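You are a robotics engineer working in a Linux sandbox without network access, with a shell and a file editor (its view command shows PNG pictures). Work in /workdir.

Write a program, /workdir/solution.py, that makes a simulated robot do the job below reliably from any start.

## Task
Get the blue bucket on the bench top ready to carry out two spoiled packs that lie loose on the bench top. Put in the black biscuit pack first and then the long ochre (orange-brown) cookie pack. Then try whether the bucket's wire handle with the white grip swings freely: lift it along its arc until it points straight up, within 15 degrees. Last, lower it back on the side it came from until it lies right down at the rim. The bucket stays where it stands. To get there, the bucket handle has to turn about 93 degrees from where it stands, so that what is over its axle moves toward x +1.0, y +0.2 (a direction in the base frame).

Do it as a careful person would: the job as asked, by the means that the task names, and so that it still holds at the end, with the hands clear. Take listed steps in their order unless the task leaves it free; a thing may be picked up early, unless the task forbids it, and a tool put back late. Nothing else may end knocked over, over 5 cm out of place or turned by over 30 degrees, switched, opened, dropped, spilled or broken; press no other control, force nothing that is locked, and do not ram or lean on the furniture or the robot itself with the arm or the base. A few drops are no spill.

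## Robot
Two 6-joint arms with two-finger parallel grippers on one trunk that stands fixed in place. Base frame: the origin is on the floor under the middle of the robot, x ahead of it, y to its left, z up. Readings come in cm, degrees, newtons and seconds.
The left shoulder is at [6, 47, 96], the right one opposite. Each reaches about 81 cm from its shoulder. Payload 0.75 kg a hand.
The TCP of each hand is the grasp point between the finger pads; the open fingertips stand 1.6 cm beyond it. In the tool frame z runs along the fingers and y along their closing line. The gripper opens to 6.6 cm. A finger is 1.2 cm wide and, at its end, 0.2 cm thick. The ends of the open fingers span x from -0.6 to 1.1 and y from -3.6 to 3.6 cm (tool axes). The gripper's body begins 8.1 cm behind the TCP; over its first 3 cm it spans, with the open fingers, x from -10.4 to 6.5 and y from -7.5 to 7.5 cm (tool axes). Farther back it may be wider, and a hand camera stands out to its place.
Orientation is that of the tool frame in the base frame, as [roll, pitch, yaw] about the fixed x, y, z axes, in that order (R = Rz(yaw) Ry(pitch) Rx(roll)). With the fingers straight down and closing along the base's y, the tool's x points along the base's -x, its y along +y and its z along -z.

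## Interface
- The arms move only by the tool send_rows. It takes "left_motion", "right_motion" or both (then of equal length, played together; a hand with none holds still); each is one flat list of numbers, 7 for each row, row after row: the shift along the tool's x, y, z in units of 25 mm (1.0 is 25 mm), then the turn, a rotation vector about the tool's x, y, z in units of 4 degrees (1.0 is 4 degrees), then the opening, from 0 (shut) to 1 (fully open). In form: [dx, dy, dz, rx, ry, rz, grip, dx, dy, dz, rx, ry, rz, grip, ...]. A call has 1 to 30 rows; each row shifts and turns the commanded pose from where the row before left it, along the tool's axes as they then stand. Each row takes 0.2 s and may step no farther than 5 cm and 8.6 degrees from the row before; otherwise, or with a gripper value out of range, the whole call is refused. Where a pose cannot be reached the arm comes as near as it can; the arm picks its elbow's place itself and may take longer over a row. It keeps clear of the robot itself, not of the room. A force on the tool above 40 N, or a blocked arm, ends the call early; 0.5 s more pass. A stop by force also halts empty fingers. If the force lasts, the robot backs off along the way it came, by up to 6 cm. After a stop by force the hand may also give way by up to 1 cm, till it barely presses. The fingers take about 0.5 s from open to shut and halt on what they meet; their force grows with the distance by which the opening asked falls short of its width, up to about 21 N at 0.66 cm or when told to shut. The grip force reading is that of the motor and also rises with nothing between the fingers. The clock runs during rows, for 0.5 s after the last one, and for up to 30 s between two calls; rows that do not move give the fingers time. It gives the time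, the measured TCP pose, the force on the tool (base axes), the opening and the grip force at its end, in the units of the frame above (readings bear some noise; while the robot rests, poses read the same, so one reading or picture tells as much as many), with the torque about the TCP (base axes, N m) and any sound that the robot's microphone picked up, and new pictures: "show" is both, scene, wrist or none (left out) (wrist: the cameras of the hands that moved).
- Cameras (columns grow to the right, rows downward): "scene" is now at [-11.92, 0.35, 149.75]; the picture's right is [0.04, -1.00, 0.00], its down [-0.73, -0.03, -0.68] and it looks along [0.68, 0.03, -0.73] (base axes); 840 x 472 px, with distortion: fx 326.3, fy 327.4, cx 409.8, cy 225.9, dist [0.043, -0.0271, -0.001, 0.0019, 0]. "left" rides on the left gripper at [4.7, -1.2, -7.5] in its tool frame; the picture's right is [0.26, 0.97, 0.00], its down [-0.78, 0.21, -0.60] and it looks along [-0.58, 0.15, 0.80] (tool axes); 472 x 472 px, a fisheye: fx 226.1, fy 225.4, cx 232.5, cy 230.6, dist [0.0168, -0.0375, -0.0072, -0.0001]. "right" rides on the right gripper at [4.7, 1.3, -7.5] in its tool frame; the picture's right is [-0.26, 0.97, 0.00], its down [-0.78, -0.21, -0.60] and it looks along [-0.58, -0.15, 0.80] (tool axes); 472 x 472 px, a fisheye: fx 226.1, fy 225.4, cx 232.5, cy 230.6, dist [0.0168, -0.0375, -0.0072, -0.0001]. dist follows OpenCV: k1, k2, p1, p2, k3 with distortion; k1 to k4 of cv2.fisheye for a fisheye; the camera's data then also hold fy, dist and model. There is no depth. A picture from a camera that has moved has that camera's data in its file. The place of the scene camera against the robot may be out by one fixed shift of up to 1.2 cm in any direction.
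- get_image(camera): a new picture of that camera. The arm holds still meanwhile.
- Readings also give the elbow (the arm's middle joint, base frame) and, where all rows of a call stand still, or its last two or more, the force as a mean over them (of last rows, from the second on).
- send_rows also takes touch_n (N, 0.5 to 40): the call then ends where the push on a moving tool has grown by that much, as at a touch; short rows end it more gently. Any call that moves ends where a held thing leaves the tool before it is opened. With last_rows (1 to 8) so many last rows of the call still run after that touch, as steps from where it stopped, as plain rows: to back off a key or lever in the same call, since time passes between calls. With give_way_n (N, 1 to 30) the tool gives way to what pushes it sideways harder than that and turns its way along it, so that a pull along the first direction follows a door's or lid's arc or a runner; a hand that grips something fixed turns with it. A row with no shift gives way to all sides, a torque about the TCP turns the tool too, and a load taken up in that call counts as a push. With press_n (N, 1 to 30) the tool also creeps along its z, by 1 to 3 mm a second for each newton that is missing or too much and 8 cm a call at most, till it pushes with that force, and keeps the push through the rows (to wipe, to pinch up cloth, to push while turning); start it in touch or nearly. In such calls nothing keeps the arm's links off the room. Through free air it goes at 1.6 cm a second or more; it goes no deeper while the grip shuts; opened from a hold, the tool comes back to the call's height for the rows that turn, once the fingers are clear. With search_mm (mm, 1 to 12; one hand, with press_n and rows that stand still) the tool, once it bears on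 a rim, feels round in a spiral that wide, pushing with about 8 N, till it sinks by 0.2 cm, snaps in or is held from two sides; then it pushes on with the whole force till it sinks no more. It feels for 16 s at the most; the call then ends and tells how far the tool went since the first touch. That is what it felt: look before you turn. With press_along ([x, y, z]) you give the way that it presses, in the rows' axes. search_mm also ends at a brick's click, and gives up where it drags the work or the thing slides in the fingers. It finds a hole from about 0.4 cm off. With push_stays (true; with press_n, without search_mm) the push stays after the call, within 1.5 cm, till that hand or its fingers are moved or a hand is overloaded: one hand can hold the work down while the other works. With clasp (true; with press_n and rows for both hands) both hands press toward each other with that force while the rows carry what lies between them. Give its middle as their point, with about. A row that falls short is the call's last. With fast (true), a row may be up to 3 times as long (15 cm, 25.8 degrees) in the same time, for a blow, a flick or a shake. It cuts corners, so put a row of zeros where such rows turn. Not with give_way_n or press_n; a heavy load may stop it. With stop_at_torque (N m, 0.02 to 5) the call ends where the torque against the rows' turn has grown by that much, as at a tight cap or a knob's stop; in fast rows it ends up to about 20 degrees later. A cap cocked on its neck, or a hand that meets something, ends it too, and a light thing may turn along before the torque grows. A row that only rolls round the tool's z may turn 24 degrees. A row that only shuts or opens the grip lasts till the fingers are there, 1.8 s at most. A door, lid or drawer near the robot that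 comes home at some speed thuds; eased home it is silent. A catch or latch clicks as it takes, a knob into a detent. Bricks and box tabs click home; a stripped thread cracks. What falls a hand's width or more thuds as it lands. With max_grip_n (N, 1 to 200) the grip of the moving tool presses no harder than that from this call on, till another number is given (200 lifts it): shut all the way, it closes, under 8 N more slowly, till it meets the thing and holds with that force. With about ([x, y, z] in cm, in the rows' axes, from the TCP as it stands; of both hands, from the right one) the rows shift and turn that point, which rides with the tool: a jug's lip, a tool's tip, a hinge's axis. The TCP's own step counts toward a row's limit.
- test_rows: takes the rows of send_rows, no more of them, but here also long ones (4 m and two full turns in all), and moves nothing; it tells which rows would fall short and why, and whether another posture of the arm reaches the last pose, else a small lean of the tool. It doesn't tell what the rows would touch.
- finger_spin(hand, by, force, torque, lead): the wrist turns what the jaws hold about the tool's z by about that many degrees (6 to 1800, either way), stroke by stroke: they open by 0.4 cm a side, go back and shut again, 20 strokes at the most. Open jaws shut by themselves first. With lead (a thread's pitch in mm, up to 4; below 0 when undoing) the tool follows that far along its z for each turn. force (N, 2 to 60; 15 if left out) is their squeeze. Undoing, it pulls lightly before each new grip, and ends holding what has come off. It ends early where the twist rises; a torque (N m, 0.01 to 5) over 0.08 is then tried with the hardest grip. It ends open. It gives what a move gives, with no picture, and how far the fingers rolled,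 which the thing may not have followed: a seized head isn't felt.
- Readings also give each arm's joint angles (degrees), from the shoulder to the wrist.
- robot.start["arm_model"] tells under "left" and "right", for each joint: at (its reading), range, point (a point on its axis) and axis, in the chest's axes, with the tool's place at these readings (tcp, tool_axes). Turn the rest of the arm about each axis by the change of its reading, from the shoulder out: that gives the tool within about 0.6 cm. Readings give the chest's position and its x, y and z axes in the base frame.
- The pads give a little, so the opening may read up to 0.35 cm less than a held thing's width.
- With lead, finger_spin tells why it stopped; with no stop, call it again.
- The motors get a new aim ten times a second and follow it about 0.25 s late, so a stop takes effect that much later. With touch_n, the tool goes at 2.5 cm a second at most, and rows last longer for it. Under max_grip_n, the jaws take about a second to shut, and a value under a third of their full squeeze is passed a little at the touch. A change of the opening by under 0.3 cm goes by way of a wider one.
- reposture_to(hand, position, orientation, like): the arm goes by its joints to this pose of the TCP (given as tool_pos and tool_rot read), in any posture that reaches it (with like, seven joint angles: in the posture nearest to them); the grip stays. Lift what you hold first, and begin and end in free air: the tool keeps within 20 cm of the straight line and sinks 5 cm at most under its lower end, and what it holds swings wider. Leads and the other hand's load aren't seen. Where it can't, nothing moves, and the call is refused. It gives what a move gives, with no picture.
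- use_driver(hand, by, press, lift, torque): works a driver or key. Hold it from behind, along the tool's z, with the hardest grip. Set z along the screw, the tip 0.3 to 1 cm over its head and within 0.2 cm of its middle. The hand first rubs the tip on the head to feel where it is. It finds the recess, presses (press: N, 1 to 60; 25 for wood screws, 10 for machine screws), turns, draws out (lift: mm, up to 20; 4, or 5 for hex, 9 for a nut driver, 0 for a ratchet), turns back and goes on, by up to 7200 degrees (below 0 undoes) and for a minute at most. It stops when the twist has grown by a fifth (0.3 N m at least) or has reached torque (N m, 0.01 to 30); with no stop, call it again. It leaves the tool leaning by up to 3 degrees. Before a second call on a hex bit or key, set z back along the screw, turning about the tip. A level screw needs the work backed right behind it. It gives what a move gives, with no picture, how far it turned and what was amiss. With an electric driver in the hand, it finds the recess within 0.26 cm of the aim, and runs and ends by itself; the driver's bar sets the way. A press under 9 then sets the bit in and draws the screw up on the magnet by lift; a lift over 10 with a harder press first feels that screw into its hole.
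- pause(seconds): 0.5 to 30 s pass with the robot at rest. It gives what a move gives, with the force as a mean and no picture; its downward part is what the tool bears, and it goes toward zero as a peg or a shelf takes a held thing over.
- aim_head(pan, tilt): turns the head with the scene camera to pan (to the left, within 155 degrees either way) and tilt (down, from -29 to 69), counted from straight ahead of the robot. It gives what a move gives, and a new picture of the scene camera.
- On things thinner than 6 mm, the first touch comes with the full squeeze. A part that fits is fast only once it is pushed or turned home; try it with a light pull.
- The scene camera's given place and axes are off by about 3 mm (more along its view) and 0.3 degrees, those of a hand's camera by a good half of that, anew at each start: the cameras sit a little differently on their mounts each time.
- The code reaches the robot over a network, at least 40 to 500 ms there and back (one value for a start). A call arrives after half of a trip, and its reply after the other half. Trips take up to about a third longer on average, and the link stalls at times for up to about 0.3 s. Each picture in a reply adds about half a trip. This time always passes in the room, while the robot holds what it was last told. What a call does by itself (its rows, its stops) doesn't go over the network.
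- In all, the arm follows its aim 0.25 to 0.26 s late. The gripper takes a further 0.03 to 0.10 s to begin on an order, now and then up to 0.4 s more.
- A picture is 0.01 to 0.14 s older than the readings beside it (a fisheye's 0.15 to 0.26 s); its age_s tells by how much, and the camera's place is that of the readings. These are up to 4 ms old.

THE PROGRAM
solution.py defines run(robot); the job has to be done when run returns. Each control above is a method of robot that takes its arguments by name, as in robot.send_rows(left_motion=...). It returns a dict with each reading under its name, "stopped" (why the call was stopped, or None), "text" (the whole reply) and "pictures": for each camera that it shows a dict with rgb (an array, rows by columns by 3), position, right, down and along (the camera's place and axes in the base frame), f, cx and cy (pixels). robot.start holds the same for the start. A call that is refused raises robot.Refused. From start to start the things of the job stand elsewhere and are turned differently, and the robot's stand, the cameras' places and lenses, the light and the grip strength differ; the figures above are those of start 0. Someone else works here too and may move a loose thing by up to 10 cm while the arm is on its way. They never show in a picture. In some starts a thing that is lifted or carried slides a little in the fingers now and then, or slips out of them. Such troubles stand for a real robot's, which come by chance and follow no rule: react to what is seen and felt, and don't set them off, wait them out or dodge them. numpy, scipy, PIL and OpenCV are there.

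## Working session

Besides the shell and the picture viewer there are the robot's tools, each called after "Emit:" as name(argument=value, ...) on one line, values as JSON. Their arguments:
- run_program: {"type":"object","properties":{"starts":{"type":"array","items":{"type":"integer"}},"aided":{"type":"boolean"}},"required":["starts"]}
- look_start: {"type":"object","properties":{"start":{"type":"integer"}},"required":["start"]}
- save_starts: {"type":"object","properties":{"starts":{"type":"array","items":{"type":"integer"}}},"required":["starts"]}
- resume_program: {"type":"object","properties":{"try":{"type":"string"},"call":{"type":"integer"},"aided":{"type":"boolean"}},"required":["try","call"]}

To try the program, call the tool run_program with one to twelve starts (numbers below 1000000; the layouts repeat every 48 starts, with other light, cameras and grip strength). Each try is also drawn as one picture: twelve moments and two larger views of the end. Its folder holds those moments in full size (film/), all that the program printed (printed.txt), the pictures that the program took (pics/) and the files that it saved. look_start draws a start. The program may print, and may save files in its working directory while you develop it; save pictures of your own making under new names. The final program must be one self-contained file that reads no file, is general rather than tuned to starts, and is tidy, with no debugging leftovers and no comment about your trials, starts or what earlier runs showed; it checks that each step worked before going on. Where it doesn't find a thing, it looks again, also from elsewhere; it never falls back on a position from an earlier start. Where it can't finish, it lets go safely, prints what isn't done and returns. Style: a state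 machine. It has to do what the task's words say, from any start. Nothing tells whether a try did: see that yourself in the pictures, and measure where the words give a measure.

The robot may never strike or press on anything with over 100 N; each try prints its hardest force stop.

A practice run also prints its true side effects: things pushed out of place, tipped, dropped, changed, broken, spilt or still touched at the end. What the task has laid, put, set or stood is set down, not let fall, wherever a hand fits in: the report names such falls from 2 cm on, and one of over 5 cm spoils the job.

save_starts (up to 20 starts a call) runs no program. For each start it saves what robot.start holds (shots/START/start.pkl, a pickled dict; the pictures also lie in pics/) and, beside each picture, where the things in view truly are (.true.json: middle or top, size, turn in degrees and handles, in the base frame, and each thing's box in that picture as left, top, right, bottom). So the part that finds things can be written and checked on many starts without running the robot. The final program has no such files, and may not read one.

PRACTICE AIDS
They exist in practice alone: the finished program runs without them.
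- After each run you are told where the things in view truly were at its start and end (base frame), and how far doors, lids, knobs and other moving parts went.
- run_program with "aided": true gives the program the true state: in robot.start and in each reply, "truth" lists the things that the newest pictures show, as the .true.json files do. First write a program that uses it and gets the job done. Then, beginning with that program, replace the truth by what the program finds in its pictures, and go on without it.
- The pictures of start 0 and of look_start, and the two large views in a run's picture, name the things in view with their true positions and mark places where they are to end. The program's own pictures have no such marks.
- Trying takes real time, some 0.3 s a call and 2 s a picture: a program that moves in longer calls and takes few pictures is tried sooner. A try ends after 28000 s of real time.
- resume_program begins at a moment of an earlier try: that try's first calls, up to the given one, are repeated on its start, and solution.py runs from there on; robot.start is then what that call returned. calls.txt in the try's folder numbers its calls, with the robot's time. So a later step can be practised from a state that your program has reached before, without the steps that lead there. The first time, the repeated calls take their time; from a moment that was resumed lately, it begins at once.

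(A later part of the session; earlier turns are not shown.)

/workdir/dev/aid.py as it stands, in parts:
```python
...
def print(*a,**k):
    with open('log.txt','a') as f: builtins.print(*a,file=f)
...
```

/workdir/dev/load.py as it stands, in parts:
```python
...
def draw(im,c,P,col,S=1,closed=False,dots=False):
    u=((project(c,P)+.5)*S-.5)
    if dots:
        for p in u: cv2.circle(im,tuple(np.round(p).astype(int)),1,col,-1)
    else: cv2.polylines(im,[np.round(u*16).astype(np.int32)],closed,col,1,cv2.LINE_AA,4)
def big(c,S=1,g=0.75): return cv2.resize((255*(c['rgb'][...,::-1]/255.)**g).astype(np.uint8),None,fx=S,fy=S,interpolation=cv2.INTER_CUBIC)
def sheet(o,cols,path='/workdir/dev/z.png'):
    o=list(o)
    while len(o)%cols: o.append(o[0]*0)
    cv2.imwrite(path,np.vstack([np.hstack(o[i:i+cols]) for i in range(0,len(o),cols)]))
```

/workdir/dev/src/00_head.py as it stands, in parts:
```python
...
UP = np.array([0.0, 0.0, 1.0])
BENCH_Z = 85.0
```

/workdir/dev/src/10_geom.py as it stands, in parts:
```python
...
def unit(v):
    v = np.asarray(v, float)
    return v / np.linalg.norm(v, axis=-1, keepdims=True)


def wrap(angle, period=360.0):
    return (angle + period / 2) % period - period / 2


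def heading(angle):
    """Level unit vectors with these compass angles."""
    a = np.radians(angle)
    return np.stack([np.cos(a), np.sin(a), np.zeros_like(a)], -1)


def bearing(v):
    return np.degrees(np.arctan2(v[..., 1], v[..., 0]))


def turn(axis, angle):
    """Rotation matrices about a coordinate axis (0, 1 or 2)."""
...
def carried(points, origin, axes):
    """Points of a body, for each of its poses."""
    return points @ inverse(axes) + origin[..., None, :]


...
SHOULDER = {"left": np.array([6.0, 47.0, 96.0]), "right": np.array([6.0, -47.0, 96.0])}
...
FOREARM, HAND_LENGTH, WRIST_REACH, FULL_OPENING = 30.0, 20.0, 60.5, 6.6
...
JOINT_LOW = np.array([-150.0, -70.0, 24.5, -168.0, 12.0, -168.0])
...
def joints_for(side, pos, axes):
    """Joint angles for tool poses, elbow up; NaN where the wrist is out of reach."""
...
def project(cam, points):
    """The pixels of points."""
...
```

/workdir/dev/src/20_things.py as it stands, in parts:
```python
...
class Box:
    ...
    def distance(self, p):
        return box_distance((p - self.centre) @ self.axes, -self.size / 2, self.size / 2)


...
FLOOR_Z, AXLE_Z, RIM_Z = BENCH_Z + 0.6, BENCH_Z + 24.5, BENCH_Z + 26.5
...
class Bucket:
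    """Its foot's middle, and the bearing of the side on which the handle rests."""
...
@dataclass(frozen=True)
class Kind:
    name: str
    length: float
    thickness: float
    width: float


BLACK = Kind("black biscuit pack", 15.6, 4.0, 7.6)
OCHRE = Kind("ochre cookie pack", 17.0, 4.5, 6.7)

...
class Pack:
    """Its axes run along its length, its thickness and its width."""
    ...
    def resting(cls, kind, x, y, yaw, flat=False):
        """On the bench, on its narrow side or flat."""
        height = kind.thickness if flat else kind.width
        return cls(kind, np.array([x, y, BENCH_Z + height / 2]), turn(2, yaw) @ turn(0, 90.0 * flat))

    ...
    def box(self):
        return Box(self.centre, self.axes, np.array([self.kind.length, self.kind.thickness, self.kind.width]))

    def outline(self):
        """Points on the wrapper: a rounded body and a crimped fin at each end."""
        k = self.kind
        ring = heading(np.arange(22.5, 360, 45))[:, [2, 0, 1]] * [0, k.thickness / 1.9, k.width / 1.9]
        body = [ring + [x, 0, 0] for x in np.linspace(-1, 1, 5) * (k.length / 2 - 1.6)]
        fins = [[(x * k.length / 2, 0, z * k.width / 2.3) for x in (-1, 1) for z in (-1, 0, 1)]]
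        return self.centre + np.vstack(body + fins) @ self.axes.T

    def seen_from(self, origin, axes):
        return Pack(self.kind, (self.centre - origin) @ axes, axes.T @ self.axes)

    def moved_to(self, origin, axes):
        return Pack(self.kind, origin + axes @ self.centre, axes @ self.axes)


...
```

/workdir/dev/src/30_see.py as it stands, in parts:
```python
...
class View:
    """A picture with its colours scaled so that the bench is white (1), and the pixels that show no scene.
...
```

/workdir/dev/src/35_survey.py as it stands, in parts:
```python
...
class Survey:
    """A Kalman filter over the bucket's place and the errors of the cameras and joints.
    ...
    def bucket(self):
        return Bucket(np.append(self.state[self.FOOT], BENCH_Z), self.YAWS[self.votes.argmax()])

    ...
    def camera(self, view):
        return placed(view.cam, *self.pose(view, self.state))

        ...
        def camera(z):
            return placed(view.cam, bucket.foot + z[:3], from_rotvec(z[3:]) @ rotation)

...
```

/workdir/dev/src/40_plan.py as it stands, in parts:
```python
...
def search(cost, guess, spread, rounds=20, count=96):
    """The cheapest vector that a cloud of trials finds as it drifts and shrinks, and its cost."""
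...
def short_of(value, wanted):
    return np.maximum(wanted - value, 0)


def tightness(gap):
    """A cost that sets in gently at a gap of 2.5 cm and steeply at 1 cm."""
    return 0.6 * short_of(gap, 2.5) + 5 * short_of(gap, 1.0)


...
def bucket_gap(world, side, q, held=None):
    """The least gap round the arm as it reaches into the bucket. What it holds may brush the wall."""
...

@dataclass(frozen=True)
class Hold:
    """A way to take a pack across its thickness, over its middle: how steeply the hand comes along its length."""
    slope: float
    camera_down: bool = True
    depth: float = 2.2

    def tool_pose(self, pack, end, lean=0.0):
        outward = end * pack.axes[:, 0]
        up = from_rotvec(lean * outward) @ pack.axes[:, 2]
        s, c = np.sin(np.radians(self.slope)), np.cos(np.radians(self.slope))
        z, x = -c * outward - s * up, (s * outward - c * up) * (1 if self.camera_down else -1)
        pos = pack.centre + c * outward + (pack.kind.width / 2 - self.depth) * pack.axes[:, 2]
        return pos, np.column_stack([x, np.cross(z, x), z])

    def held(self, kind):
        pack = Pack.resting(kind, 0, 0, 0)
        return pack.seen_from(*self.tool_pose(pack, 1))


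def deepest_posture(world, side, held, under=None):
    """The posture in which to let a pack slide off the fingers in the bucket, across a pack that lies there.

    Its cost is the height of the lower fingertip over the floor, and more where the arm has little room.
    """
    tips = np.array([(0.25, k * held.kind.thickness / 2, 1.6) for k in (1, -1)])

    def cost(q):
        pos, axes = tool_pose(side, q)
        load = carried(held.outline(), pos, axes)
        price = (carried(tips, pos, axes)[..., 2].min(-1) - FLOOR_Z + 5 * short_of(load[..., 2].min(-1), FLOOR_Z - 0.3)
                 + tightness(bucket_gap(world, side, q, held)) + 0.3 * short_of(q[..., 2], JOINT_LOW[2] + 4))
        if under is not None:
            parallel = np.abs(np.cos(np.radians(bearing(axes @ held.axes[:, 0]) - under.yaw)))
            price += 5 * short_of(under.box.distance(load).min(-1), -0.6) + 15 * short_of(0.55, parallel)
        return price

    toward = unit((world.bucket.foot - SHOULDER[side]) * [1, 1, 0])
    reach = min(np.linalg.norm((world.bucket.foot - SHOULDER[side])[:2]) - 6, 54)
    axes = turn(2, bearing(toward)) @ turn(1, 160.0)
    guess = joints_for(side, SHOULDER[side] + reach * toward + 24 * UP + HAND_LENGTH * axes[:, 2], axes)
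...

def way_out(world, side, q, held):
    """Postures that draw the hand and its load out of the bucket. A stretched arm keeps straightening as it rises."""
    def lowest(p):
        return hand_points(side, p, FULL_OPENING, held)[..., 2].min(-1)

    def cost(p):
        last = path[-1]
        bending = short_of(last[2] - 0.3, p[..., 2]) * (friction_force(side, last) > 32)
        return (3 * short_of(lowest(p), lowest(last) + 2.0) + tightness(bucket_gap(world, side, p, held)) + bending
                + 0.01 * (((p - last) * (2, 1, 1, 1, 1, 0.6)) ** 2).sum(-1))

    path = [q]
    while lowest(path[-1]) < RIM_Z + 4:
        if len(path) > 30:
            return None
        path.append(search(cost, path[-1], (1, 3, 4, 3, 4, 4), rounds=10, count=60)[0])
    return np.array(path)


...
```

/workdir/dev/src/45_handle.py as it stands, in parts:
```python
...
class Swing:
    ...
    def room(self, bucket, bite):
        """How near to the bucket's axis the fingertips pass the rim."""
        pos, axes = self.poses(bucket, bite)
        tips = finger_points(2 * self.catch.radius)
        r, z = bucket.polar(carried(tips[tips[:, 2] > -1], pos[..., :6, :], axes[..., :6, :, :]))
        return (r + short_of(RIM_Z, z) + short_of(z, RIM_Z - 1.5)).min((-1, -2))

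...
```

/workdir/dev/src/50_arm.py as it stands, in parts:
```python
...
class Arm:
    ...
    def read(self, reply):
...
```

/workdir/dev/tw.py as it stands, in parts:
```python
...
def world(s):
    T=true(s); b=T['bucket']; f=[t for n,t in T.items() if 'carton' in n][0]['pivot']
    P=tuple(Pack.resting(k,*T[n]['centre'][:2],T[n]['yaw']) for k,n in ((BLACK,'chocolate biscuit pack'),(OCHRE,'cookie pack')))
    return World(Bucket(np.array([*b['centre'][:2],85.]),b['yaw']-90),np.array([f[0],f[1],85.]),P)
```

```bash
cd /workdir; cat dev/aid.py dev/e10.py dev/e9.py dev/load.py dev/tw.py dev/build.sh; cat dev/t22.py; OMP_NUM_THREADS=1 python3 dev/t22.py
```

```text
np.set_printoptions(precision=2, suppress=True, linewidth=190)
NAMES={BLACK:'chocolate biscuit pack',OCHRE:'cookie pack'}
def truth(d,name):
    c=[t for t in d.get('truth',[]) if name in t['name'] and (name!='bucket' or t['name']==name)]
    c=[t for t in c if t.get('centre',[0,0,0])[1]>-60 or 'carton' in name]
    return c[0] if c else None
def true_world(d):
    b=truth(d,'bucket'); f=truth(d,'carton')['pivot']
    P=tuple(Pack.resting(k,*truth(d,n)['centre'][:2],truth(d,n)['yaw']) for k,n in NAMES.items())
    return World(Bucket(np.array([*b['centre'][:2],85.]),b['yaw']-90),np.array([f[0],f[1],85.]),P)
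def say(tag,A,q=None):
    d=A.reply; e=A.pose[0]-tool_pose(A.side,q)[0] if q is not None else ''
    print(tag,A.side,'t',d['t'],'p',A.pose[0],'err',e,'f',d[A.side+'_wrist_force'],'w',A.width,A.squeeze,'q',A.posture.round(),'trim',A.trim.round(1),d.get('sound',''))
def calibrate(robot,count=4):
    S=Survey(); arms={s:Arm(robot,s,S) for s in SHOULDER}
    v=View.of_scene(robot.aim_head(pan=0,tilt=44)['pictures']['scene']); print('scene',S.restart(v),S.bucket)
    W=World(S.bucket,find_carton(v,S.camera(v)))
    W=replace(W,packs=tuple(p for p in (find_pack(k,v,S.camera(v),W) for k in NAMES) if p))
    for side,A in arms.items():
        V=[]
        for q in lookouts(W,side,W.bucket.foot+16*UP,count):
            A.travel(W,q); V.append(A.look())
        A.travel(W,HOME)
        S.mount(side,mount_shift(V)); print(side,[S.add(v) for v in V],S.state[S.JOINTS[side]],S.state[S.MOUNT[side]],S.bucket)
    return S,arms,replace(W,bucket=S.bucket)
import builtins
def print(*a,**k):
    with open('log.txt','a') as f: builtins.print(*a,file=f)
import pickle
READS=[]
def log_reads():
    old=Arm.read
    def read(self,reply):
        old(self,reply); s=self.side
        READS.append((s,reply['t'],self.reading,getattr(self,'command',None),getattr(self,'sense',None),reply[s+'_wrist_force'],reply[s+'_wrist_torque'],reply.get('stopped'),self.width)); pickle.dump(READS,open('reads.pkl','wb'))
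    Arm.read=read
import pickle
def peer_posture(world, side):
    floor = world.bucket.foot + 2 * UP
    def cost(q):
        pos, axes = tool_pose(side, q)
        eye = pos + apply(axes, (4.7, 0, -7.5))
        aim = (unit(floor - eye) * apply(axes, (-0.72, 0, 0.69))).sum(-1)
        return (0.3 * np.linalg.norm(eye - floor - 36 * UP, axis=-1) + 0.3 * world.bucket.polar(eye)[0] + 10 * (1 - aim) + 2 * tightness(free_gap(world, side, q) - 1.5))
    guess = np.array([bearing(floor - SHOULDER[side]), 20, 50, 0, 70, 0])
    return min((search(cost, guess + [0,0,0,0,0,t], (5, 12, 15, 15, 20, 30), rounds=14, count=60) for t in (0,140)), key=lambda f: f[1])
HOLDS={k:(Hold(90),Hold(70),Hold(70,False)) for k in (BLACK,OCHRE)}
def run(robot):
    log_reads()
    T=true_world(robot.start); print('true',T.bucket,[(p.centre,p.yaw) for p in T.packs])
    S,arms,W=calibrate(robot); under=None; VIEWS=[]
    for side,pack in zip(('right','left'),W.packs):
        A=arms[side]; kind=pack.kind; W0=W; W=W.without(kind); name=NAMES[kind]
        def tell(tag,held=None,pic=True):
            e=robot.get_image(camera=side); t=truth(e,name); say(tag,A)
            if t: print('      centre',t['centre'],'top',t.get('top_z'),'in tool',(np.array(t['centre'])-A.pose[0])@A.pose[1], 'planned',held.centre if held else '')
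            return t
        def grip(o,**k):
            try: A.set_opening(o,**k)
            except Trouble as t: print('TROUBLE',t)
        opts=[]
        for hold in HOLDS[kind]:
            gaps=[float(grasp_paths(W,side,*hold.tool_pose(pack,end))[2]) for end in (1,-1)]
            if max(gaps)>1:
                q,c=deepest_posture(W,side,hold.held(kind),under); opts.append((c,hold,(1,-1)[np.argmax(gaps)],q)); print(hold,gaps,c,hold.held(kind).moved_to(*tool_pose(side,q)).centre[2]-FLOOR_Z)
        c,hold,end,q=min(opts,key=lambda o:o[0]); held=hold.held(kind)
        for k in range(2):
            ap,lift,gap=grasp_paths(W,side,*hold.tool_pose(pack,end))
            A.travel(replace(W,packs=W.packs+(pack,)),ap[0]); A.settle(ap[0]); v=A.look(); VIEWS.append(v); p=find_pack(kind,v,S.camera(v),W); print('seen',pack.centre,pack.yaw,'->',p and (p.centre,p.yaw))
            if p:
                if np.cos(np.radians(p.yaw-pack.yaw))<0: end=-end
                pack=p
        ap,lift,gap=grasp_paths(W,side,*hold.tool_pose(pack,end))
        A.creep(ap); A.settle(ap[-1]); tell('at',held)
        grip(0,max_grip_n=200 if kind is BLACK else 9); A.read(robot.pause(seconds=0.5)); tell('shut',held)
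        A.follow(lift,1.0); tell('lift',held)
        out=way_out(W,side,q,held)
        A.travel(W,out[-1],held,2.5); tell('over',held)
        A.follow(out[::-1][:-2],1.5); A.follow(out[1::-1],0.7); print(q,tool_pose(side,q)[0],held.moved_to(*tool_pose(side,q)).axes[2]); tell('down',held)
        w=A.width; A.opening=w
        grip(kind.thickness-1,rows=5); grip(kind.thickness+0.7,rows=30); tell('loose')
        grip(FULL_OPENING,rows=4); tell('open')
        A.follow(out[:4],2); VIEWS.append(A.look()); A.follow(out[4:8],2); VIEWS.append(A.look()); A.follow(out[8:],2)
        pq,pc=peer_posture(W,side); print('peer',pq,pc); A.travel(W,pq); VIEWS.append(A.look()); t=tell('peer'); print(t)
        if kind is BLACK:
            C=np.array(t['corners']); u=np.linalg.svd(C-C.mean(0))[2][0]
            under=Pack.resting(BLACK,*t['centre'][:2],bearing(u),t['centre'][2]<88.6); under=replace(under,centre=under.centre+0.6*UP); print(under)
        A.travel(W,HOME)
    pickle.dump(([v.__dict__ for v in VIEWS],S.state,S.cov,S.votes),open('views.pkl','wb'))
import pickle
def run(robot):
    T=true_world(robot.start); print('true',T.bucket)
    S,arms,W=calibrate(robot)
    sw=plan_swings(W)[0]; A=arms[sw.side]; print(sw,plan_swings.log)
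    def tell(tag,q): say(tag,A,q)
    def show(tag,hand=False):
        if hand: A.look()
        d=robot.get_image(camera='scene'); print('   ',tag,[t for t in d['truth'] if 'bucket' in t['name']])
    def grip(o,**k):
        try: A.set_opening(o,**k)
        except Trouble as t: print('TROUBLE',t)
    ap,lift=sw.postures(S.bucket,0.45)
    A.travel(W,ap[0]); A.settle(ap[0]); tell('pre',ap[0])
    print('close view',S.add(A.look()),S.bucket)
    grip(sw.catch.opening)
    for bite in (0.0,0.2,0.45):
        ap,lift=sw.postures(S.bucket,bite)
        A.creep(ap[1:] if bite==0 else ap[-1:]); A.settle(ap[-1],0.12); tell('entry',ap[-1])
        grip(0,max_grip_n=10); A.read(robot.pause(seconds=0.5)); tell('pinch %.2f'%bite,ap[-1]); show('b%d'%(bite*100),True)
        if bite<0.4: grip(sw.catch.opening)
    for i,q in enumerate(lift[1:]):
        A.creep([q]); tell('up',q)
        if i in (2,4,7): show('u%d'%i)
    A.settle(lift[-1]); show('top',True)
    for i,q in enumerate(lift[::-1][1:]):
        A.creep([q]); tell('down',q)
        if i in (3,6,8,11): show('d%d'%i)
        if A.off(q)>1.0: raise Trouble('stuck')
    grip(sw.catch.opening); A.follow(ap[::-1][1:],1.5); show('out')
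    A.travel(W,HOME); show('home')
import sys,glob,json,pickle,os,re
exec(''.join(open(f).read() for f in sorted(glob.glob('/workdir/dev/src/*.py'))))
np.set_printoptions(precision=2,suppress=True,linewidth=170)
def loadpic(path):
    c=json.load(open(path+'.json')); c={k:(np.array(v) if isinstance(v,list) else v) for k,v in c.items()}
    c['rgb']=cv2.imread(path+'.png')[...,::-1].copy(); return c
def start(s): return pickle.load(open(f'/workdir/shots/{s}/start.pkl','rb'))
def true(s):
    T={}
    for c in ('scene','left','right'):
        for t in json.load(open(f'/workdir/shots/{s}/pics/000_{c}.true.json'))['things']:
            if t['name'] not in T or abs(T[t['name']]['centre'][2]-88)>abs(t['centre'][2]-88): T[t['name']]=t
    return T
def draw(im,c,P,col,S=1,closed=False,dots=False):
    u=((project(c,P)+.5)*S-.5)
    if dots:
        for p in u: cv2.circle(im,tuple(np.round(p).astype(int)),1,col,-1)
    else: cv2.polylines(im,[np.round(u*16).astype(np.int32)],closed,col,1,cv2.LINE_AA,4)
def big(c,S=1,g=0.75): return cv2.resize((255*(c['rgb'][...,::-1]/255.)**g).astype(np.uint8),None,fx=S,fy=S,interpolation=cv2.INTER_CUBIC)
def sheet(o,cols,path='/workdir/dev/z.png'):
    o=list(o)
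    while len(o)%cols: o.append(o[0]*0)
    cv2.imwrite(path,np.vstack([np.hstack(o[i:i+cols]) for i in range(0,len(o),cols)]))
exec(open('/workdir/dev/load.py').read())
import time
def world(s):
    T=true(s); b=T['bucket']; f=[t for n,t in T.items() if 'carton' in n][0]['pivot']
    P=tuple(Pack.resting(k,*T[n]['centre'][:2],T[n]['yaw']) for k,n in ((BLACK,'chocolate biscuit pack'),(OCHRE,'cookie pack')))
    return World(Bucket(np.array([*b['centre'][:2],85.]),b['yaw']-90),np.array([f[0],f[1],85.]),P)
#!/bin/bash
# build.sh [extra files...] -> solution.py
cd /workdir; cat dev/src/*.py "$@" > solution.py; python3 -m py_compile solution.py && wc -l solution.py
exec(open('/workdir/dev/tw.py').read())
for s in range(36):
    W=world(s); D={k:np.linalg.norm((W.bucket.foot-SHOULDER[k])[:2]) for k in SHOULDER}
    print(s,'bucket',W.bucket.foot[:2],'yaw %4.0f'%wrap(W.bucket.yaw),'DL %.0f DR %.0f'%(D['left'],D['right']),'carton',W.carton[:2].round(),'edge %.0f'%(W.carton[0]+BENCH_FRONT),*[(p.centre[:2].round().tolist(),int(wrap(p.yaw,180))) for p in W.packs])
0 bucket [44.2  7.9] yaw -171 DL 55 DR 67 carton [ 69. -37.] edge 32 ([40.0, -22.0], -30) ([48.0, 34.0], -48)
1 bucket [48.2 -3. ] yaw   85 DL 65 DR 61 carton [ 59. -42.] edge 22 ([41.0, -28.0], 78) ([42.0, 25.0], -83)
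2 bucket [40.  -0.8] yaw   76 DL 59 DR 57 carton [ 64. -47.] edge 27 ([31.0, -42.0], 62) ([39.0, 35.0], 24)
3 bucket [47.  -4.2] yaw  175 DL 66 DR 59 carton [ 59. -42.] edge 22 ([28.0, -27.0], -12) ([40.0, 38.0], 33)
4 bucket [56.  -5.8] yaw   91 DL 73 DR 65 carton [ 59. -42.] edge 22 ([50.0, -29.0], -50) ([37.0, 22.0], 88)
5 bucket [39.5  6.1] yaw -179 DL 53 DR 63 carton [ 64. -42.] edge 27 ([36.0, -25.0], -40) ([46.0, 26.0], -7)
6 bucket [48.5  0.9] yaw   69 DL 63 DR 64 carton [ 64. -37.] edge 27 ([36.0, -34.0], -12) ([37.0, 43.0], -11)
7 bucket [49.4 -2.4] yaw   72 DL 66 DR 62 carton [ 59. -42.] edge 22 ([34.0, -30.0], 3) ([33.0, 27.0], 35)
8 bucket [55.2  4.6] yaw   99 DL 65 DR 71 carton [ 64. -32.] edge 27 ([34.0, -22.0], 51) ([34.0, 26.0], -84)
9 bucket [51.9 -5.7] yaw   77 DL 70 DR 62 carton [ 59. -42.] edge 22 ([37.0, -34.0], 74) ([33.0, 28.0], 74)
10 bucket [39.6 -5.2] yaw  107 DL 62 DR 54 carton [ 64. -47.] edge 27 ([56.0, -33.0], 66) ([44.0, 29.0], 27)
11 bucket [42.2 -3.2] yaw   89 DL 62 DR 57 carton [ 64. -57.] edge 27 ([45.0, -33.0], 9) ([42.0, 26.0], 75)
12 bucket [42.4 -4.2] yaw   22 DL 63 DR 56 carton [ 59. -42.] edge 22 ([40.0, -35.0], 20) ([42.0, 31.0], 42)
13 bucket [ 54.6 -10. ] yaw  -17 DL 75 DR 61 carton [ 64. -47.] edge 27 ([32.0, -19.0], -81) ([47.0, 22.0], -24)
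14 bucket [37.8 -1.5] yaw   -6 DL 58 DR 56 carton [ 59. -37.] edge 22 ([41.0, -27.0], -59) ([40.0, 35.0], -48)
15 bucket [53.9  6.2] yaw   24 DL 63 DR 72 carton [ 59. -32.] edge 22 ([43.0, -28.0], -59) ([44.0, 40.0], 77)
16 bucket [49.8  1.7] yaw -104 DL 63 DR 65 carton [ 59. -37.] edge 22 ([45.0, -28.0], -45) ([31.0, 32.0], -45)
17 bucket [41.4 -0.9] yaw   95 DL 60 DR 58 carton [ 64. -47.] edge 27 ([33.0, -40.0], 39) ([46.0, 25.0], 53)
18 bucket [53.7  9.8] yaw  -92 DL 60 DR 74 carton [ 59. -32.] edge 22 ([48.0, -13.0], -50) ([41.0, 33.0], 25)
19 bucket [48.6  1.6] yaw   87 DL 62 DR 65 carton [ 64. -37.] edge 27 ([48.0, -20.0], 12) ([35.0, 30.0], 78)
20 bucket [47.4 -2. ] yaw  178 DL 64 DR 61 carton [ 59. -42.] edge 22 ([26.0, -34.0], -84) ([44.0, 26.0], -57)
21 bucket [ 54.1 -15. ] yaw  -27 DL 78 DR 58 carton [ 59. -52.] edge 22 ([29.0, -45.0], -42) ([41.0, 21.0], -42)
22 bucket [56.2  6.7] yaw  111 DL 64 DR 74 carton [ 64. -32.] edge 27 ([39.0, -20.0], -49) ([49.0, 47.0], -2)
23 bucket [39.6  7.7] yaw  -81 DL 52 DR 64 carton [ 64. -37.] edge 27 ([44.0, -17.0], -12) ([47.0, 43.0], -49)
24 bucket [47.5 -1. ] yaw   26 DL 63 DR 62 carton [ 64. -37.] edge 27 ([48.0, -30.0], 81) ([50.0, 39.0], -72)
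25 bucket [48.  -5.3] yaw -180 DL 67 DR 59 carton [ 64. -47.] edge 27 ([49.0, -30.0], -51) ([39.0, 29.0], -58)
26 bucket [52.   2.9] yaw  -76 DL 64 DR 68 carton [ 69. -37.] edge 32 ([54.0, -22.0], -3) ([49.0, 41.0], 0)
27 bucket [35.2  3.1] yaw  -88 DL 53 DR 58 carton [ 59. -32.] edge 22 ([31.0, -18.0], 12) ([36.0, 50.0], 47)
28 bucket [34.8  8.7] yaw   80 DL 48 DR 63 carton [ 59. -37.] edge 22 ([45.0, -25.0], -35) ([35.0, 42.0], 62)
29 bucket [49.5  1.7] yaw   22 DL 63 DR 65 carton [ 59. -37.] edge 22 ([40.0, -24.0], -10) ([37.0, 33.0], -4)
30 bucket [45.5  9. ] yaw    6 DL 55 DR 69 carton [ 59. -32.] edge 22 ([34.0, -20.0], -44) ([47.0, 38.0], 88)
31 bucket [51.1  8.6] yaw   10 DL 59 DR 72 carton [ 59. -32.] edge 22 ([30.0, -29.0], 87) ([33.0, 48.0], -76)
32 bucket [36.7  6.5] yaw   25 DL 51 DR 62 carton [ 59. -32.] edge 22 ([34.0, -24.0], 57) ([40.0, 36.0], 52)
33 bucket [42.1 -5.9] yaw  177 DL 64 DR 55 carton [ 64. -42.] edge 27 ([42.0, -39.0], 63) ([38.0, 28.0], 61)
34 bucket [ 51.9 -11.1] yaw   -3 DL 74 DR 58 carton [ 59. -42.] edge 22 ([32.0, -36.0], -76) ([37.0, 23.0], -56)
35 bucket [51.  -4.7] yaw   78 DL 69 DR 62 carton [ 59. -42.] edge 22 ([37.0, -37.0], -38) ([30.0, 38.0], -10)
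```

```bash
cd /workdir
cat dev/t17.py; cat dev/t14.py; cat dev/t18.py; cat dev/sh.py dev/mont.py; ls runs; ls runs/021_start6 runs/021_start6/pics | head -70
```

```text
exec(open('/workdir/dev/t15.py').read().split("for kind in (BLACK")[0])
for _,d,v,cam,p in items:
    W=[world(s) for s in (11,20,5) if np.allclose(world(s).packs[p.kind is OCHRE].centre,p.centre)][0]; find_pack.log=[]
    t=time.time(); f=find_pack(p.kind,v,cam,W); print(p.kind.name,int(d),f and ((f.centre-p.centre)@p.axes,int(wrap(f.yaw-p.yaw,180)),f.flat),np.array(find_pack.log),round(time.time()-t,1))
exec(open('/workdir/dev/tw.py').read())
o=[]
for s in range(36):
    W=world(s); v=View.of_scene(start(s)['pictures']['scene']); S=Survey(); S.restart(v); cam=S.camera(v); sh=S.bucket.foot-W.bucket.foot; t=time.time()
    c=find_carton(v,cam); out=[s,(c-W.carton-sh)[:2],round(time.time()-t,1)]; E=World(S.bucket,c)
    for p in W.packs:
        t=time.time(); find_pack.log=[]; f=find_pack(p.kind,v,cam,E)
        out+=['|',f and ((f.centre-p.centre-sh)[:2],int(wrap(f.yaw-p.yaw,180)),int(f.flat)),np.array(find_pack.log),round(time.time()-t,1)]
    print(*out)
exec(open('/workdir/dev/tw.py').read())
for s in map(int,sys.argv[1:]):
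    W=replace(world(s),packs=()); t=time.time(); S=plan_swings(W)
    if S: ap,arc=S[0].postures(W.bucket,.45)
    print(s,wrap(W.bucket.yaw),plan_swings.log,len(S),*([S[0].side,S[0].flip,S[0].shape.round(),S[0].room(W.bucket,.45).round(2),ap[-1].round(),arc[-1].round(),S[0].gap(W,np.vstack([ap,arc])).round(1)] if S else []),flush=True)
import sys,re
for l in open(sys.argv[1]+'/log.txt'):
    m=re.match(r"    (\w+) (\[\{.*)",l)
    if m:
        T=eval(m.group(2)); b=[t for t in T if t['name']=='bucket']; h=[t for t in T if 'handle' in t['name']]
        print(m.group(1),b and (b[0]['centre'],b[0]['yaw'],b[0]['tilt']),h and h[0]['now'])
import cv2,numpy as np,sys,glob
# mont.py rundir cols scale name...
d=sys.argv[1]; cols=int(sys.argv[2]); sc=float(sys.argv[3]); o=[]
for n in sys.argv[4:]:
    im=cv2.imread(f'{d}/pics/{n}.png') if not n.endswith('.png') else cv2.imread(f'{d}/{n}')
    if im.shape[1]>700: im=im[:,184:656]
    im=(255*(im/255.)**0.75).astype(np.uint8)
    im=cv2.resize(im,None,fx=sc,fy=sc,interpolation=cv2.INTER_AREA if sc<1 else cv2.INTER_CUBIC); cv2.putText(im,n,(3,14),0,.5,(0,255,255),1); o.append(im)
while len(o)%cols: o.append(o[0]*0)
cv2.imwrite('dev/z.png',np.vstack([np.hstack(o[i:i+cols]) for i in range(0,len(o),cols)]))
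003_start0
004_start2
005_start13
006_start11
007_start11
008_start11
009_start24
010_start20
011_start20
012_start20
013_start11
013_start20
013_start5
014_start0
014_start1
015_start0
015_start1
015_start14
015_start4
016_start1
016_start13
016_start3
016_start34
017_start0
017_start1
017_start14
018_start29
018_start6
019_start29
019_start6
020_start26
020_start6
021_start29
021_start6
022_start19
022_start24
022_start6
runs/021_start6:
calls.txt
film
film.png
log.txt
pics
printed.txt
reads.pkl
solution.py
views.pkl

runs/021_start6/pics:
000_left.json
000_left.png
000_right.json
000_right.png
000_scene.json
000_scene.png
001_scene.json
001_scene.png
005_left.json
005_left.png
009_left.json
009_left.png
013_left.json
013_left.png
017_left.json
017_left.png
025_right.json
025_right.png
029_right.json
029_right.png
033_right.json
033_right.png
037_right.json
037_right.png
043_right.json
043_right.png
047_right.json
047_right.png
054_right.json
054_right.png
058_right.json
058_right.png
060_right.json
060_right.png
064_right.json
064_right.png
069_right.json
069_right.png
072_right.json
072_right.png
074_right.json
074_right.png
080_right.json
080_right.png
081_right.json
081_right.png
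088_left.json
088_left.png
092_left.json
092_left.png
098_left.json
098_left.png
102_left.json
102_left.png
104_left.json
104_left.png
108_left.json
108_left.png
```

```bash
cd /workdir; cat > dev/t30.py <<'EOF'
exec(open('/workdir/dev/tw.py').read())
def views(run):
    V,st,cov,votes=pickle.load(open(f'/workdir/runs/{run}/views.pkl','rb')); S=Survey(); S.state,S.cov,S.votes=st,cov,votes
    return S,[View(**v) for v in V]
if __name__=='__main__':
  o=[]
  for run in ('021_start6','021_start29','022_start6'):
    S,V=views(run); print(len(V))
    for v in V[-5:] if len(V)<10 else V[2:5]+V[7:10]:
        im=big(v.cam); cam=S.camera(v); draw(im,cam,S.bucket.foot+.6*UP+10*heading(np.arange(0,360,10.)),(0,255,0),closed=True); o.append(cv2.resize(im,None,fx=.6,fy=.6,interpolation=cv2.INTER_AREA))
  sheet(o,6)
EOF
python3 dev/t30.py
```

```text
6
6
10
```

View /workdir/dev/z.png

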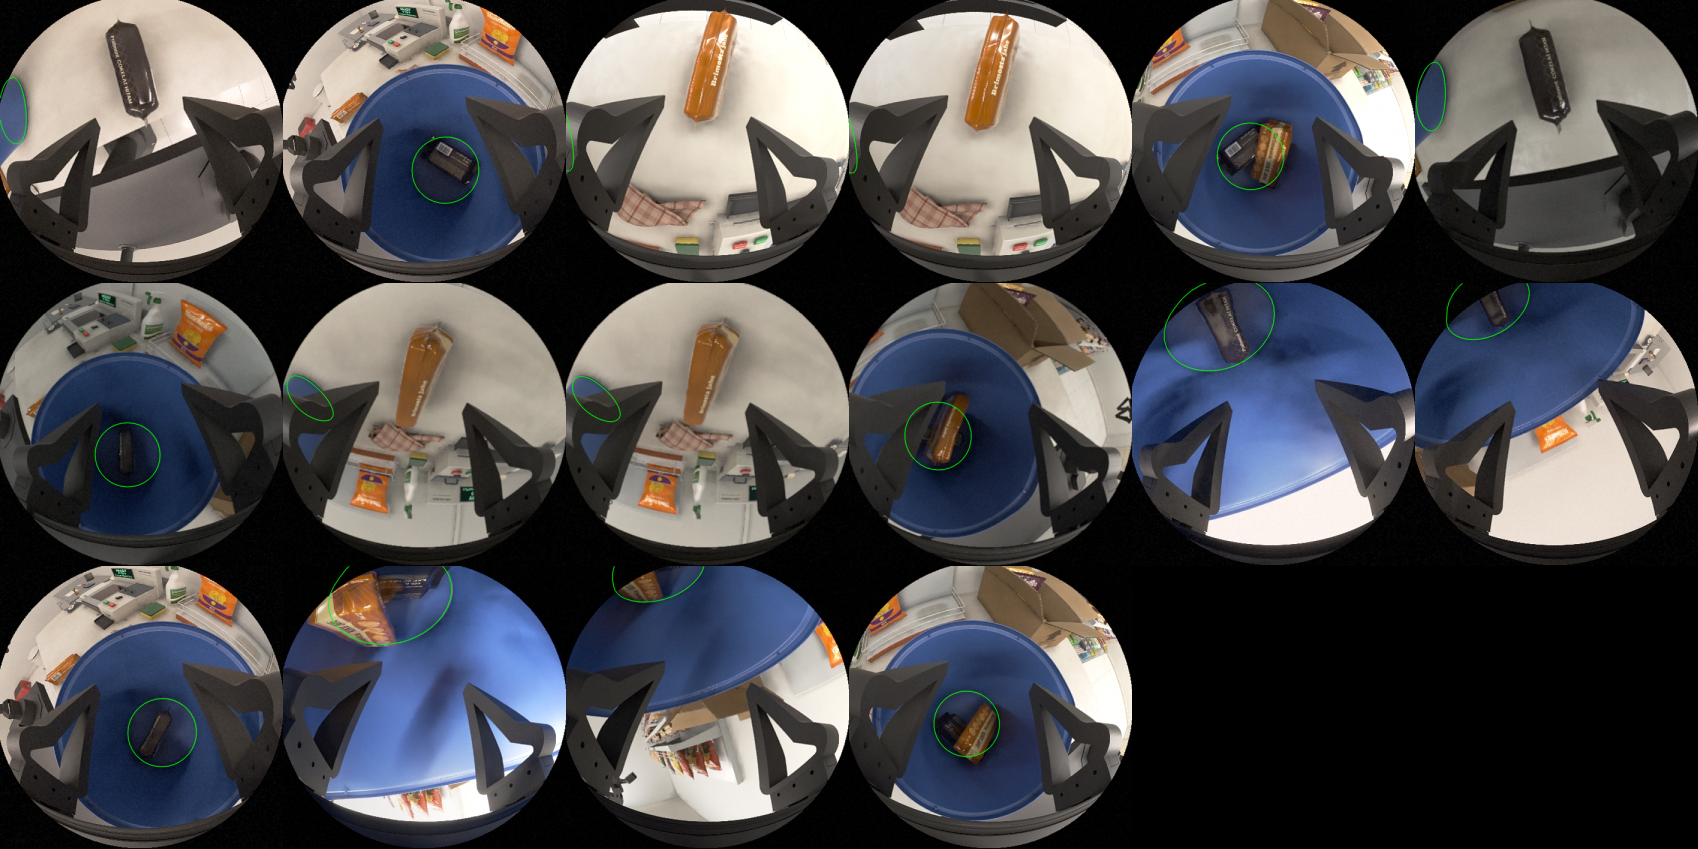

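```bash
cd /workdir; cat > dev/t31.py <<'EOF'
src=open('/workdir/dev/t30.py').read().split("if __name__")[0]; exec(src)
o=[];o2=[]
for run,ids in (('021_start6',(2,5)),('021_start29',(2,5)),('022_start6',(4,9))):
    S,V=views(run)
    for i in ids:
        v=V[i]; cam=S.camera(v); c=project(cam,S.bucket.foot).astype(int); sl=np.s_[c[1]-90:c[1]+90,c[0]-90:c[0]+90]
        rgb=cv2.GaussianBlur(v.cam['rgb'].astype(np.float32),(0,0),1.5); r,g,b=np.moveaxis(rgb,-1,0)
        bl=(b-r)/(b+r+4); m=np.median(bl[sl]); print(run,i,m,np.median(rgb[sl].reshape(-1,3),0),rgb[c[1],c[0]],np.percentile(bl[sl],[1,5,10,20,30]))
        o.append(cv2.resize(big(v.cam,g=.5)[sl],None,fx=1.5,fy=1.5)); x=np.clip(bl[sl]/m,0,1.2)/1.2*255
        o2.append(cv2.resize(cv2.applyColorMap(x.astype(np.uint8),cv2.COLORMAP_TURBO),None,fx=1.5,fy=1.5))
sheet(o+o2,6)
EOF
python3 dev/t31.py
```

```text
021_start6 2 0.45318654 [15.55 21.79 41.95] [25.34 21.02 19.73] [-0.16 -0.11 -0.07  0.3   0.35]
021_start6 5 0.34123003 [25.61 31.88 46.49] [44.59 38.97 34.72] [-0.65 -0.53 -0.4  -0.09 -0.04]
021_start29 2 0.53731287 [ 9.04 12.66 24.98] [14.86 12.9  12.49] [-0.07 -0.04 -0.02  0.06  0.45]
021_start29 5 0.089147896 [19.58 21.75 25.46] [38.53 29.23 24.14] [-0.83 -0.58 -0.33 -0.07 -0.05]
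022_start6 4 0.47009537 [15.33 20.44 39.32] [24.91 20.69 18.68] [-0.13 -0.09 -0.06  0.33  0.36]
022_start6 9 0.38598502 [20.92 28.13 43.82] [14.74 11.48 16.61] [-0.75 -0.57 -0.33 -0.05  0.19]
```

View /workdir/dev/z.png

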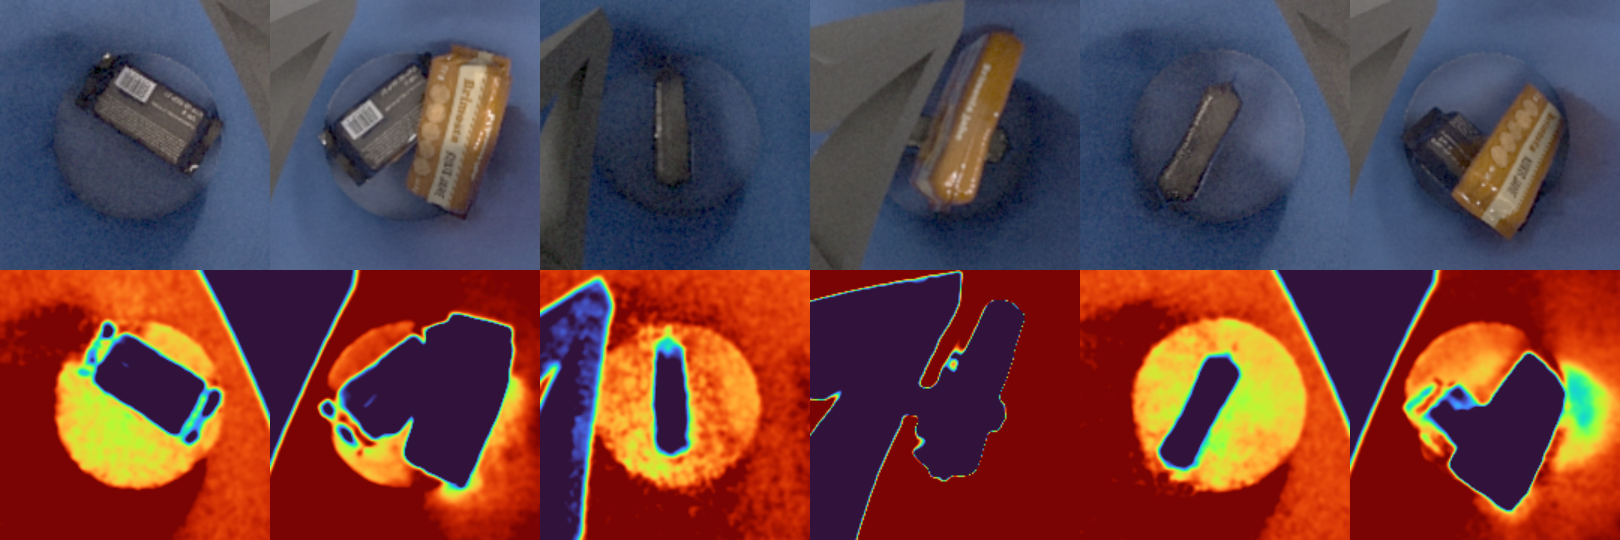

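```bash
cd /workdir; python3 - <<'EOF'
import re
p='dev/src/40_plan.py'; s=open(p).read()
a=s.index('@dataclass(frozen=True)\nclass Hold:'); b=s.index('def way_out(')
new='''@dataclass(frozen=True)
class Hold:
    """A way to take a standing pack across its thickness: how far from its middle, and how steeply the hand comes."""
    offset: float
    slope: float
    camera_down: bool = True

    def tool_pose(self, kind, places):
        """For packs that stand at these places (x, y and the bearing of the end that is taken)."""
        places = np.asarray(places, float)
        axes = turn(2, places[..., 2]) @ turn(1, -90.0 - self.slope) @ turn(2, 180.0 * self.camera_down)
        return places * [1, 1, 0] + self.offset * heading(places[..., 2]) + kind.grasp_z * UP, axes

    def held(self, kind):
        return Pack.resting(kind, 0, 0, 0).seen_from(*self.tool_pose(kind, (0, 0, 0)))


HOLDS = (Hold(0, 90), Hold(1, 65), Hold(1.5, 45), Hold(2.5, 70), Hold(2.5, 70, False), Hold(3.5, 75, False),
         Hold(3.5, 75), Hold(4, 62), Hold(4.5, 50), Hold(5, 40))


def deepest_posture(world, side, held, under=None):
    """The posture in which to let go of a pack in the bucket, across a pack that lies there; and its cost.

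    That is how far its middle may then sink, and more where the pack stands steeply or the arm has little room.
    """
    def cost(q):
        pos, axes = tool_pose(side, q)
        load, length = carried(held.outline(), pos, axes), axes @ held.axes[:, 0]
        sinking = load[..., 2].mean(-1) - FLOOR_Z - held.kind.thickness / 2
        price = (5 * short_of(load[..., 2].min(-1), FLOOR_Z - 0.3) + 12 * short_of(0.64, np.abs(length[..., 2]))
                 + tightness(bucket_gap(world, side, q, held)) + 0.3 * short_of(q[..., 2], JOINT_LOW[2] + 4))
        if under is not None:
            across = np.abs(wrap(bearing(length) - under.yaw, 180))
            sinking = np.maximum(sinking - under.kind.thickness, 0.5 * sinking - 2) + 0.15 * short_of(across, 60)
            price += 5 * short_of(under.box.distance(load).min(-1), -0.6)
        return price + sinking

    toward = unit((world.bucket.foot - SHOULDER[side]) * [1, 1, 0])
    reach = min(np.linalg.norm((world.bucket.foot - SHOULDER[side])[:2]) - 6, 54)
    axes = turn(2, bearing(toward)) @ turn(1, 160.0)
    guess = joints_for(side, SHOULDER[side] + reach * toward + 24 * UP + HAND_LENGTH * axes[:, 2], axes)
    found = [search(cost, np.append(guess[:5], twist), (2, 4, 6, 8, 8, 25), rounds=30) for twist in (0, -110, 110)]
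    return min(found, key=lambda f: f[1])


'''
s=s[:a]+new+s[b:]
open(p,'w').write(s)
p='dev/src/20_things.py'; s=open(p).read()
s=s.replace('''class Kind:
    name: str
    length: float
    thickness: float
    width: float
''','''class Kind:
    """A pack's size, the height at which to take it as it stands on the bench, and the grip (N) that it bears."""
    name: str
    length: float
    thickness: float
    width: float
    grasp_z: float
    grip: float
''').replace('15.6, 4.0, 7.6)','15.6, 4.0, 7.6, BENCH_Z + 5.9, 200)').replace('17.0, 4.5, 6.7)','17.0, 4.5, 6.7, BENCH_Z + 4.5, 9)')
open(p,'w').write(s)
EOF
cat > dev/t32.py <<'EOF'
exec(open('/workdir/dev/tw.py').read())
print(Hold(3,70).tool_pose(BLACK,(0,0,0)))
W=world(1)
for D in (50,56,60,62,64,66,68,72):
    W=replace(W,bucket=Bucket(SHOULDER['left']*[1,1,0]+D*heading(-50)+85*UP,0)); o=[]; t=time.time()
    for h in HOLDS:
        q,c=deepest_posture(W,'left',h.held(BLACK)); p=h.held(BLACK).moved_to(*tool_pose('left',q))
        o.append('%4.1f/%4.1f/%2d'%(c,p.centre[2]-FLOOR_Z,abs(np.degrees(np.arcsin(p.axes[2,0])))))
    print(D,*o,round(time.time()-t))
EOF
OMP_NUM_THREADS=1 python3 dev/t32.py
```

```text
(array([ 3. ,  0. , 90.9]), array([[ 0.94,  0.  , -0.34],
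       [ 0.  , -1.  ,  0.  ],
       [-0.34, -0.  , -0.94]]))
50  2.2/ 3.4/ 0  3.2/ 4.4/10  4.4/ 6.4/29  3.0/ 4.6/12  3.7/ 4.8/13  3.8/ 4.9/14  2.7/ 3.9/ 4  3.3/ 4.9/14  4.2/ 5.4/19  5.0/ 6.1/26 7
56  4.3/ 5.4/ 4  4.2/ 5.3/18  4.9/ 6.3/28  3.8/ 4.9/14  4.1/ 5.2/17  4.0/ 5.1/16  3.7/ 4.8/12  3.8/ 5.0/15  4.3/ 5.6/21  5.1/ 6.5/33 7
60  5.7/ 6.8/ 9  5.5/ 6.6/15  5.4/ 6.5/30  5.2/ 6.3/13  5.1/ 6.2/27  4.8/ 5.9/24  5.2/ 6.3/ 8  4.4/ 5.5/20  4.5/ 5.9/24  5.1/ 6.4/29 7
62  6.4/ 7.5/13  6.2/ 7.3/11  5.9/ 7.0/31  6.1/ 7.2/ 7  5.6/ 6.7/32  5.3/ 6.4/30  6.3/ 7.4/ 3  5.4/ 6.5/16  4.8/ 5.9/23  5.0/ 6.2/27 7
64  7.4/ 8.5/17  7.2/ 8.3/ 5  6.8/ 7.9/25  7.2/ 8.3/ 3  6.1/ 7.2/39  5.8/ 6.9/35  7.4/ 8.5/ 0  6.6/ 7.7/12  5.7/ 6.8/24  5.2/ 6.3/28 7
66  8.4/ 9.5/24  8.2/ 9.3/ 0  7.8/ 8.9/20  8.4/ 9.5/ 4  7.5/ 8.6/39  6.4/ 7.5/39  8.8/ 9.9/ 9  7.9/ 9.0/ 3  7.0/ 8.1/15  6.2/ 7.3/25 7
68  9.7/10.8/33  9.5/10.6/ 8  9.1/10.2/11 10.0/11.1/13  9.5/10.6/39  8.5/ 9.6/39 11.3/12.4/ 7 10.4/10.3/ 3  9.9/ 9.1/ 9  9.2/ 8.2/19 7
72 19.6/20.7/38 19.8/20.6/30 19.3/17.4/11 20.4/18.4/ 2 18.4/19.5/39 17.6/18.7/39 22.2/16.5/33 23.6/24.7/13 22.6/23.7/ 0 21.9/23.0/ 8 7
```

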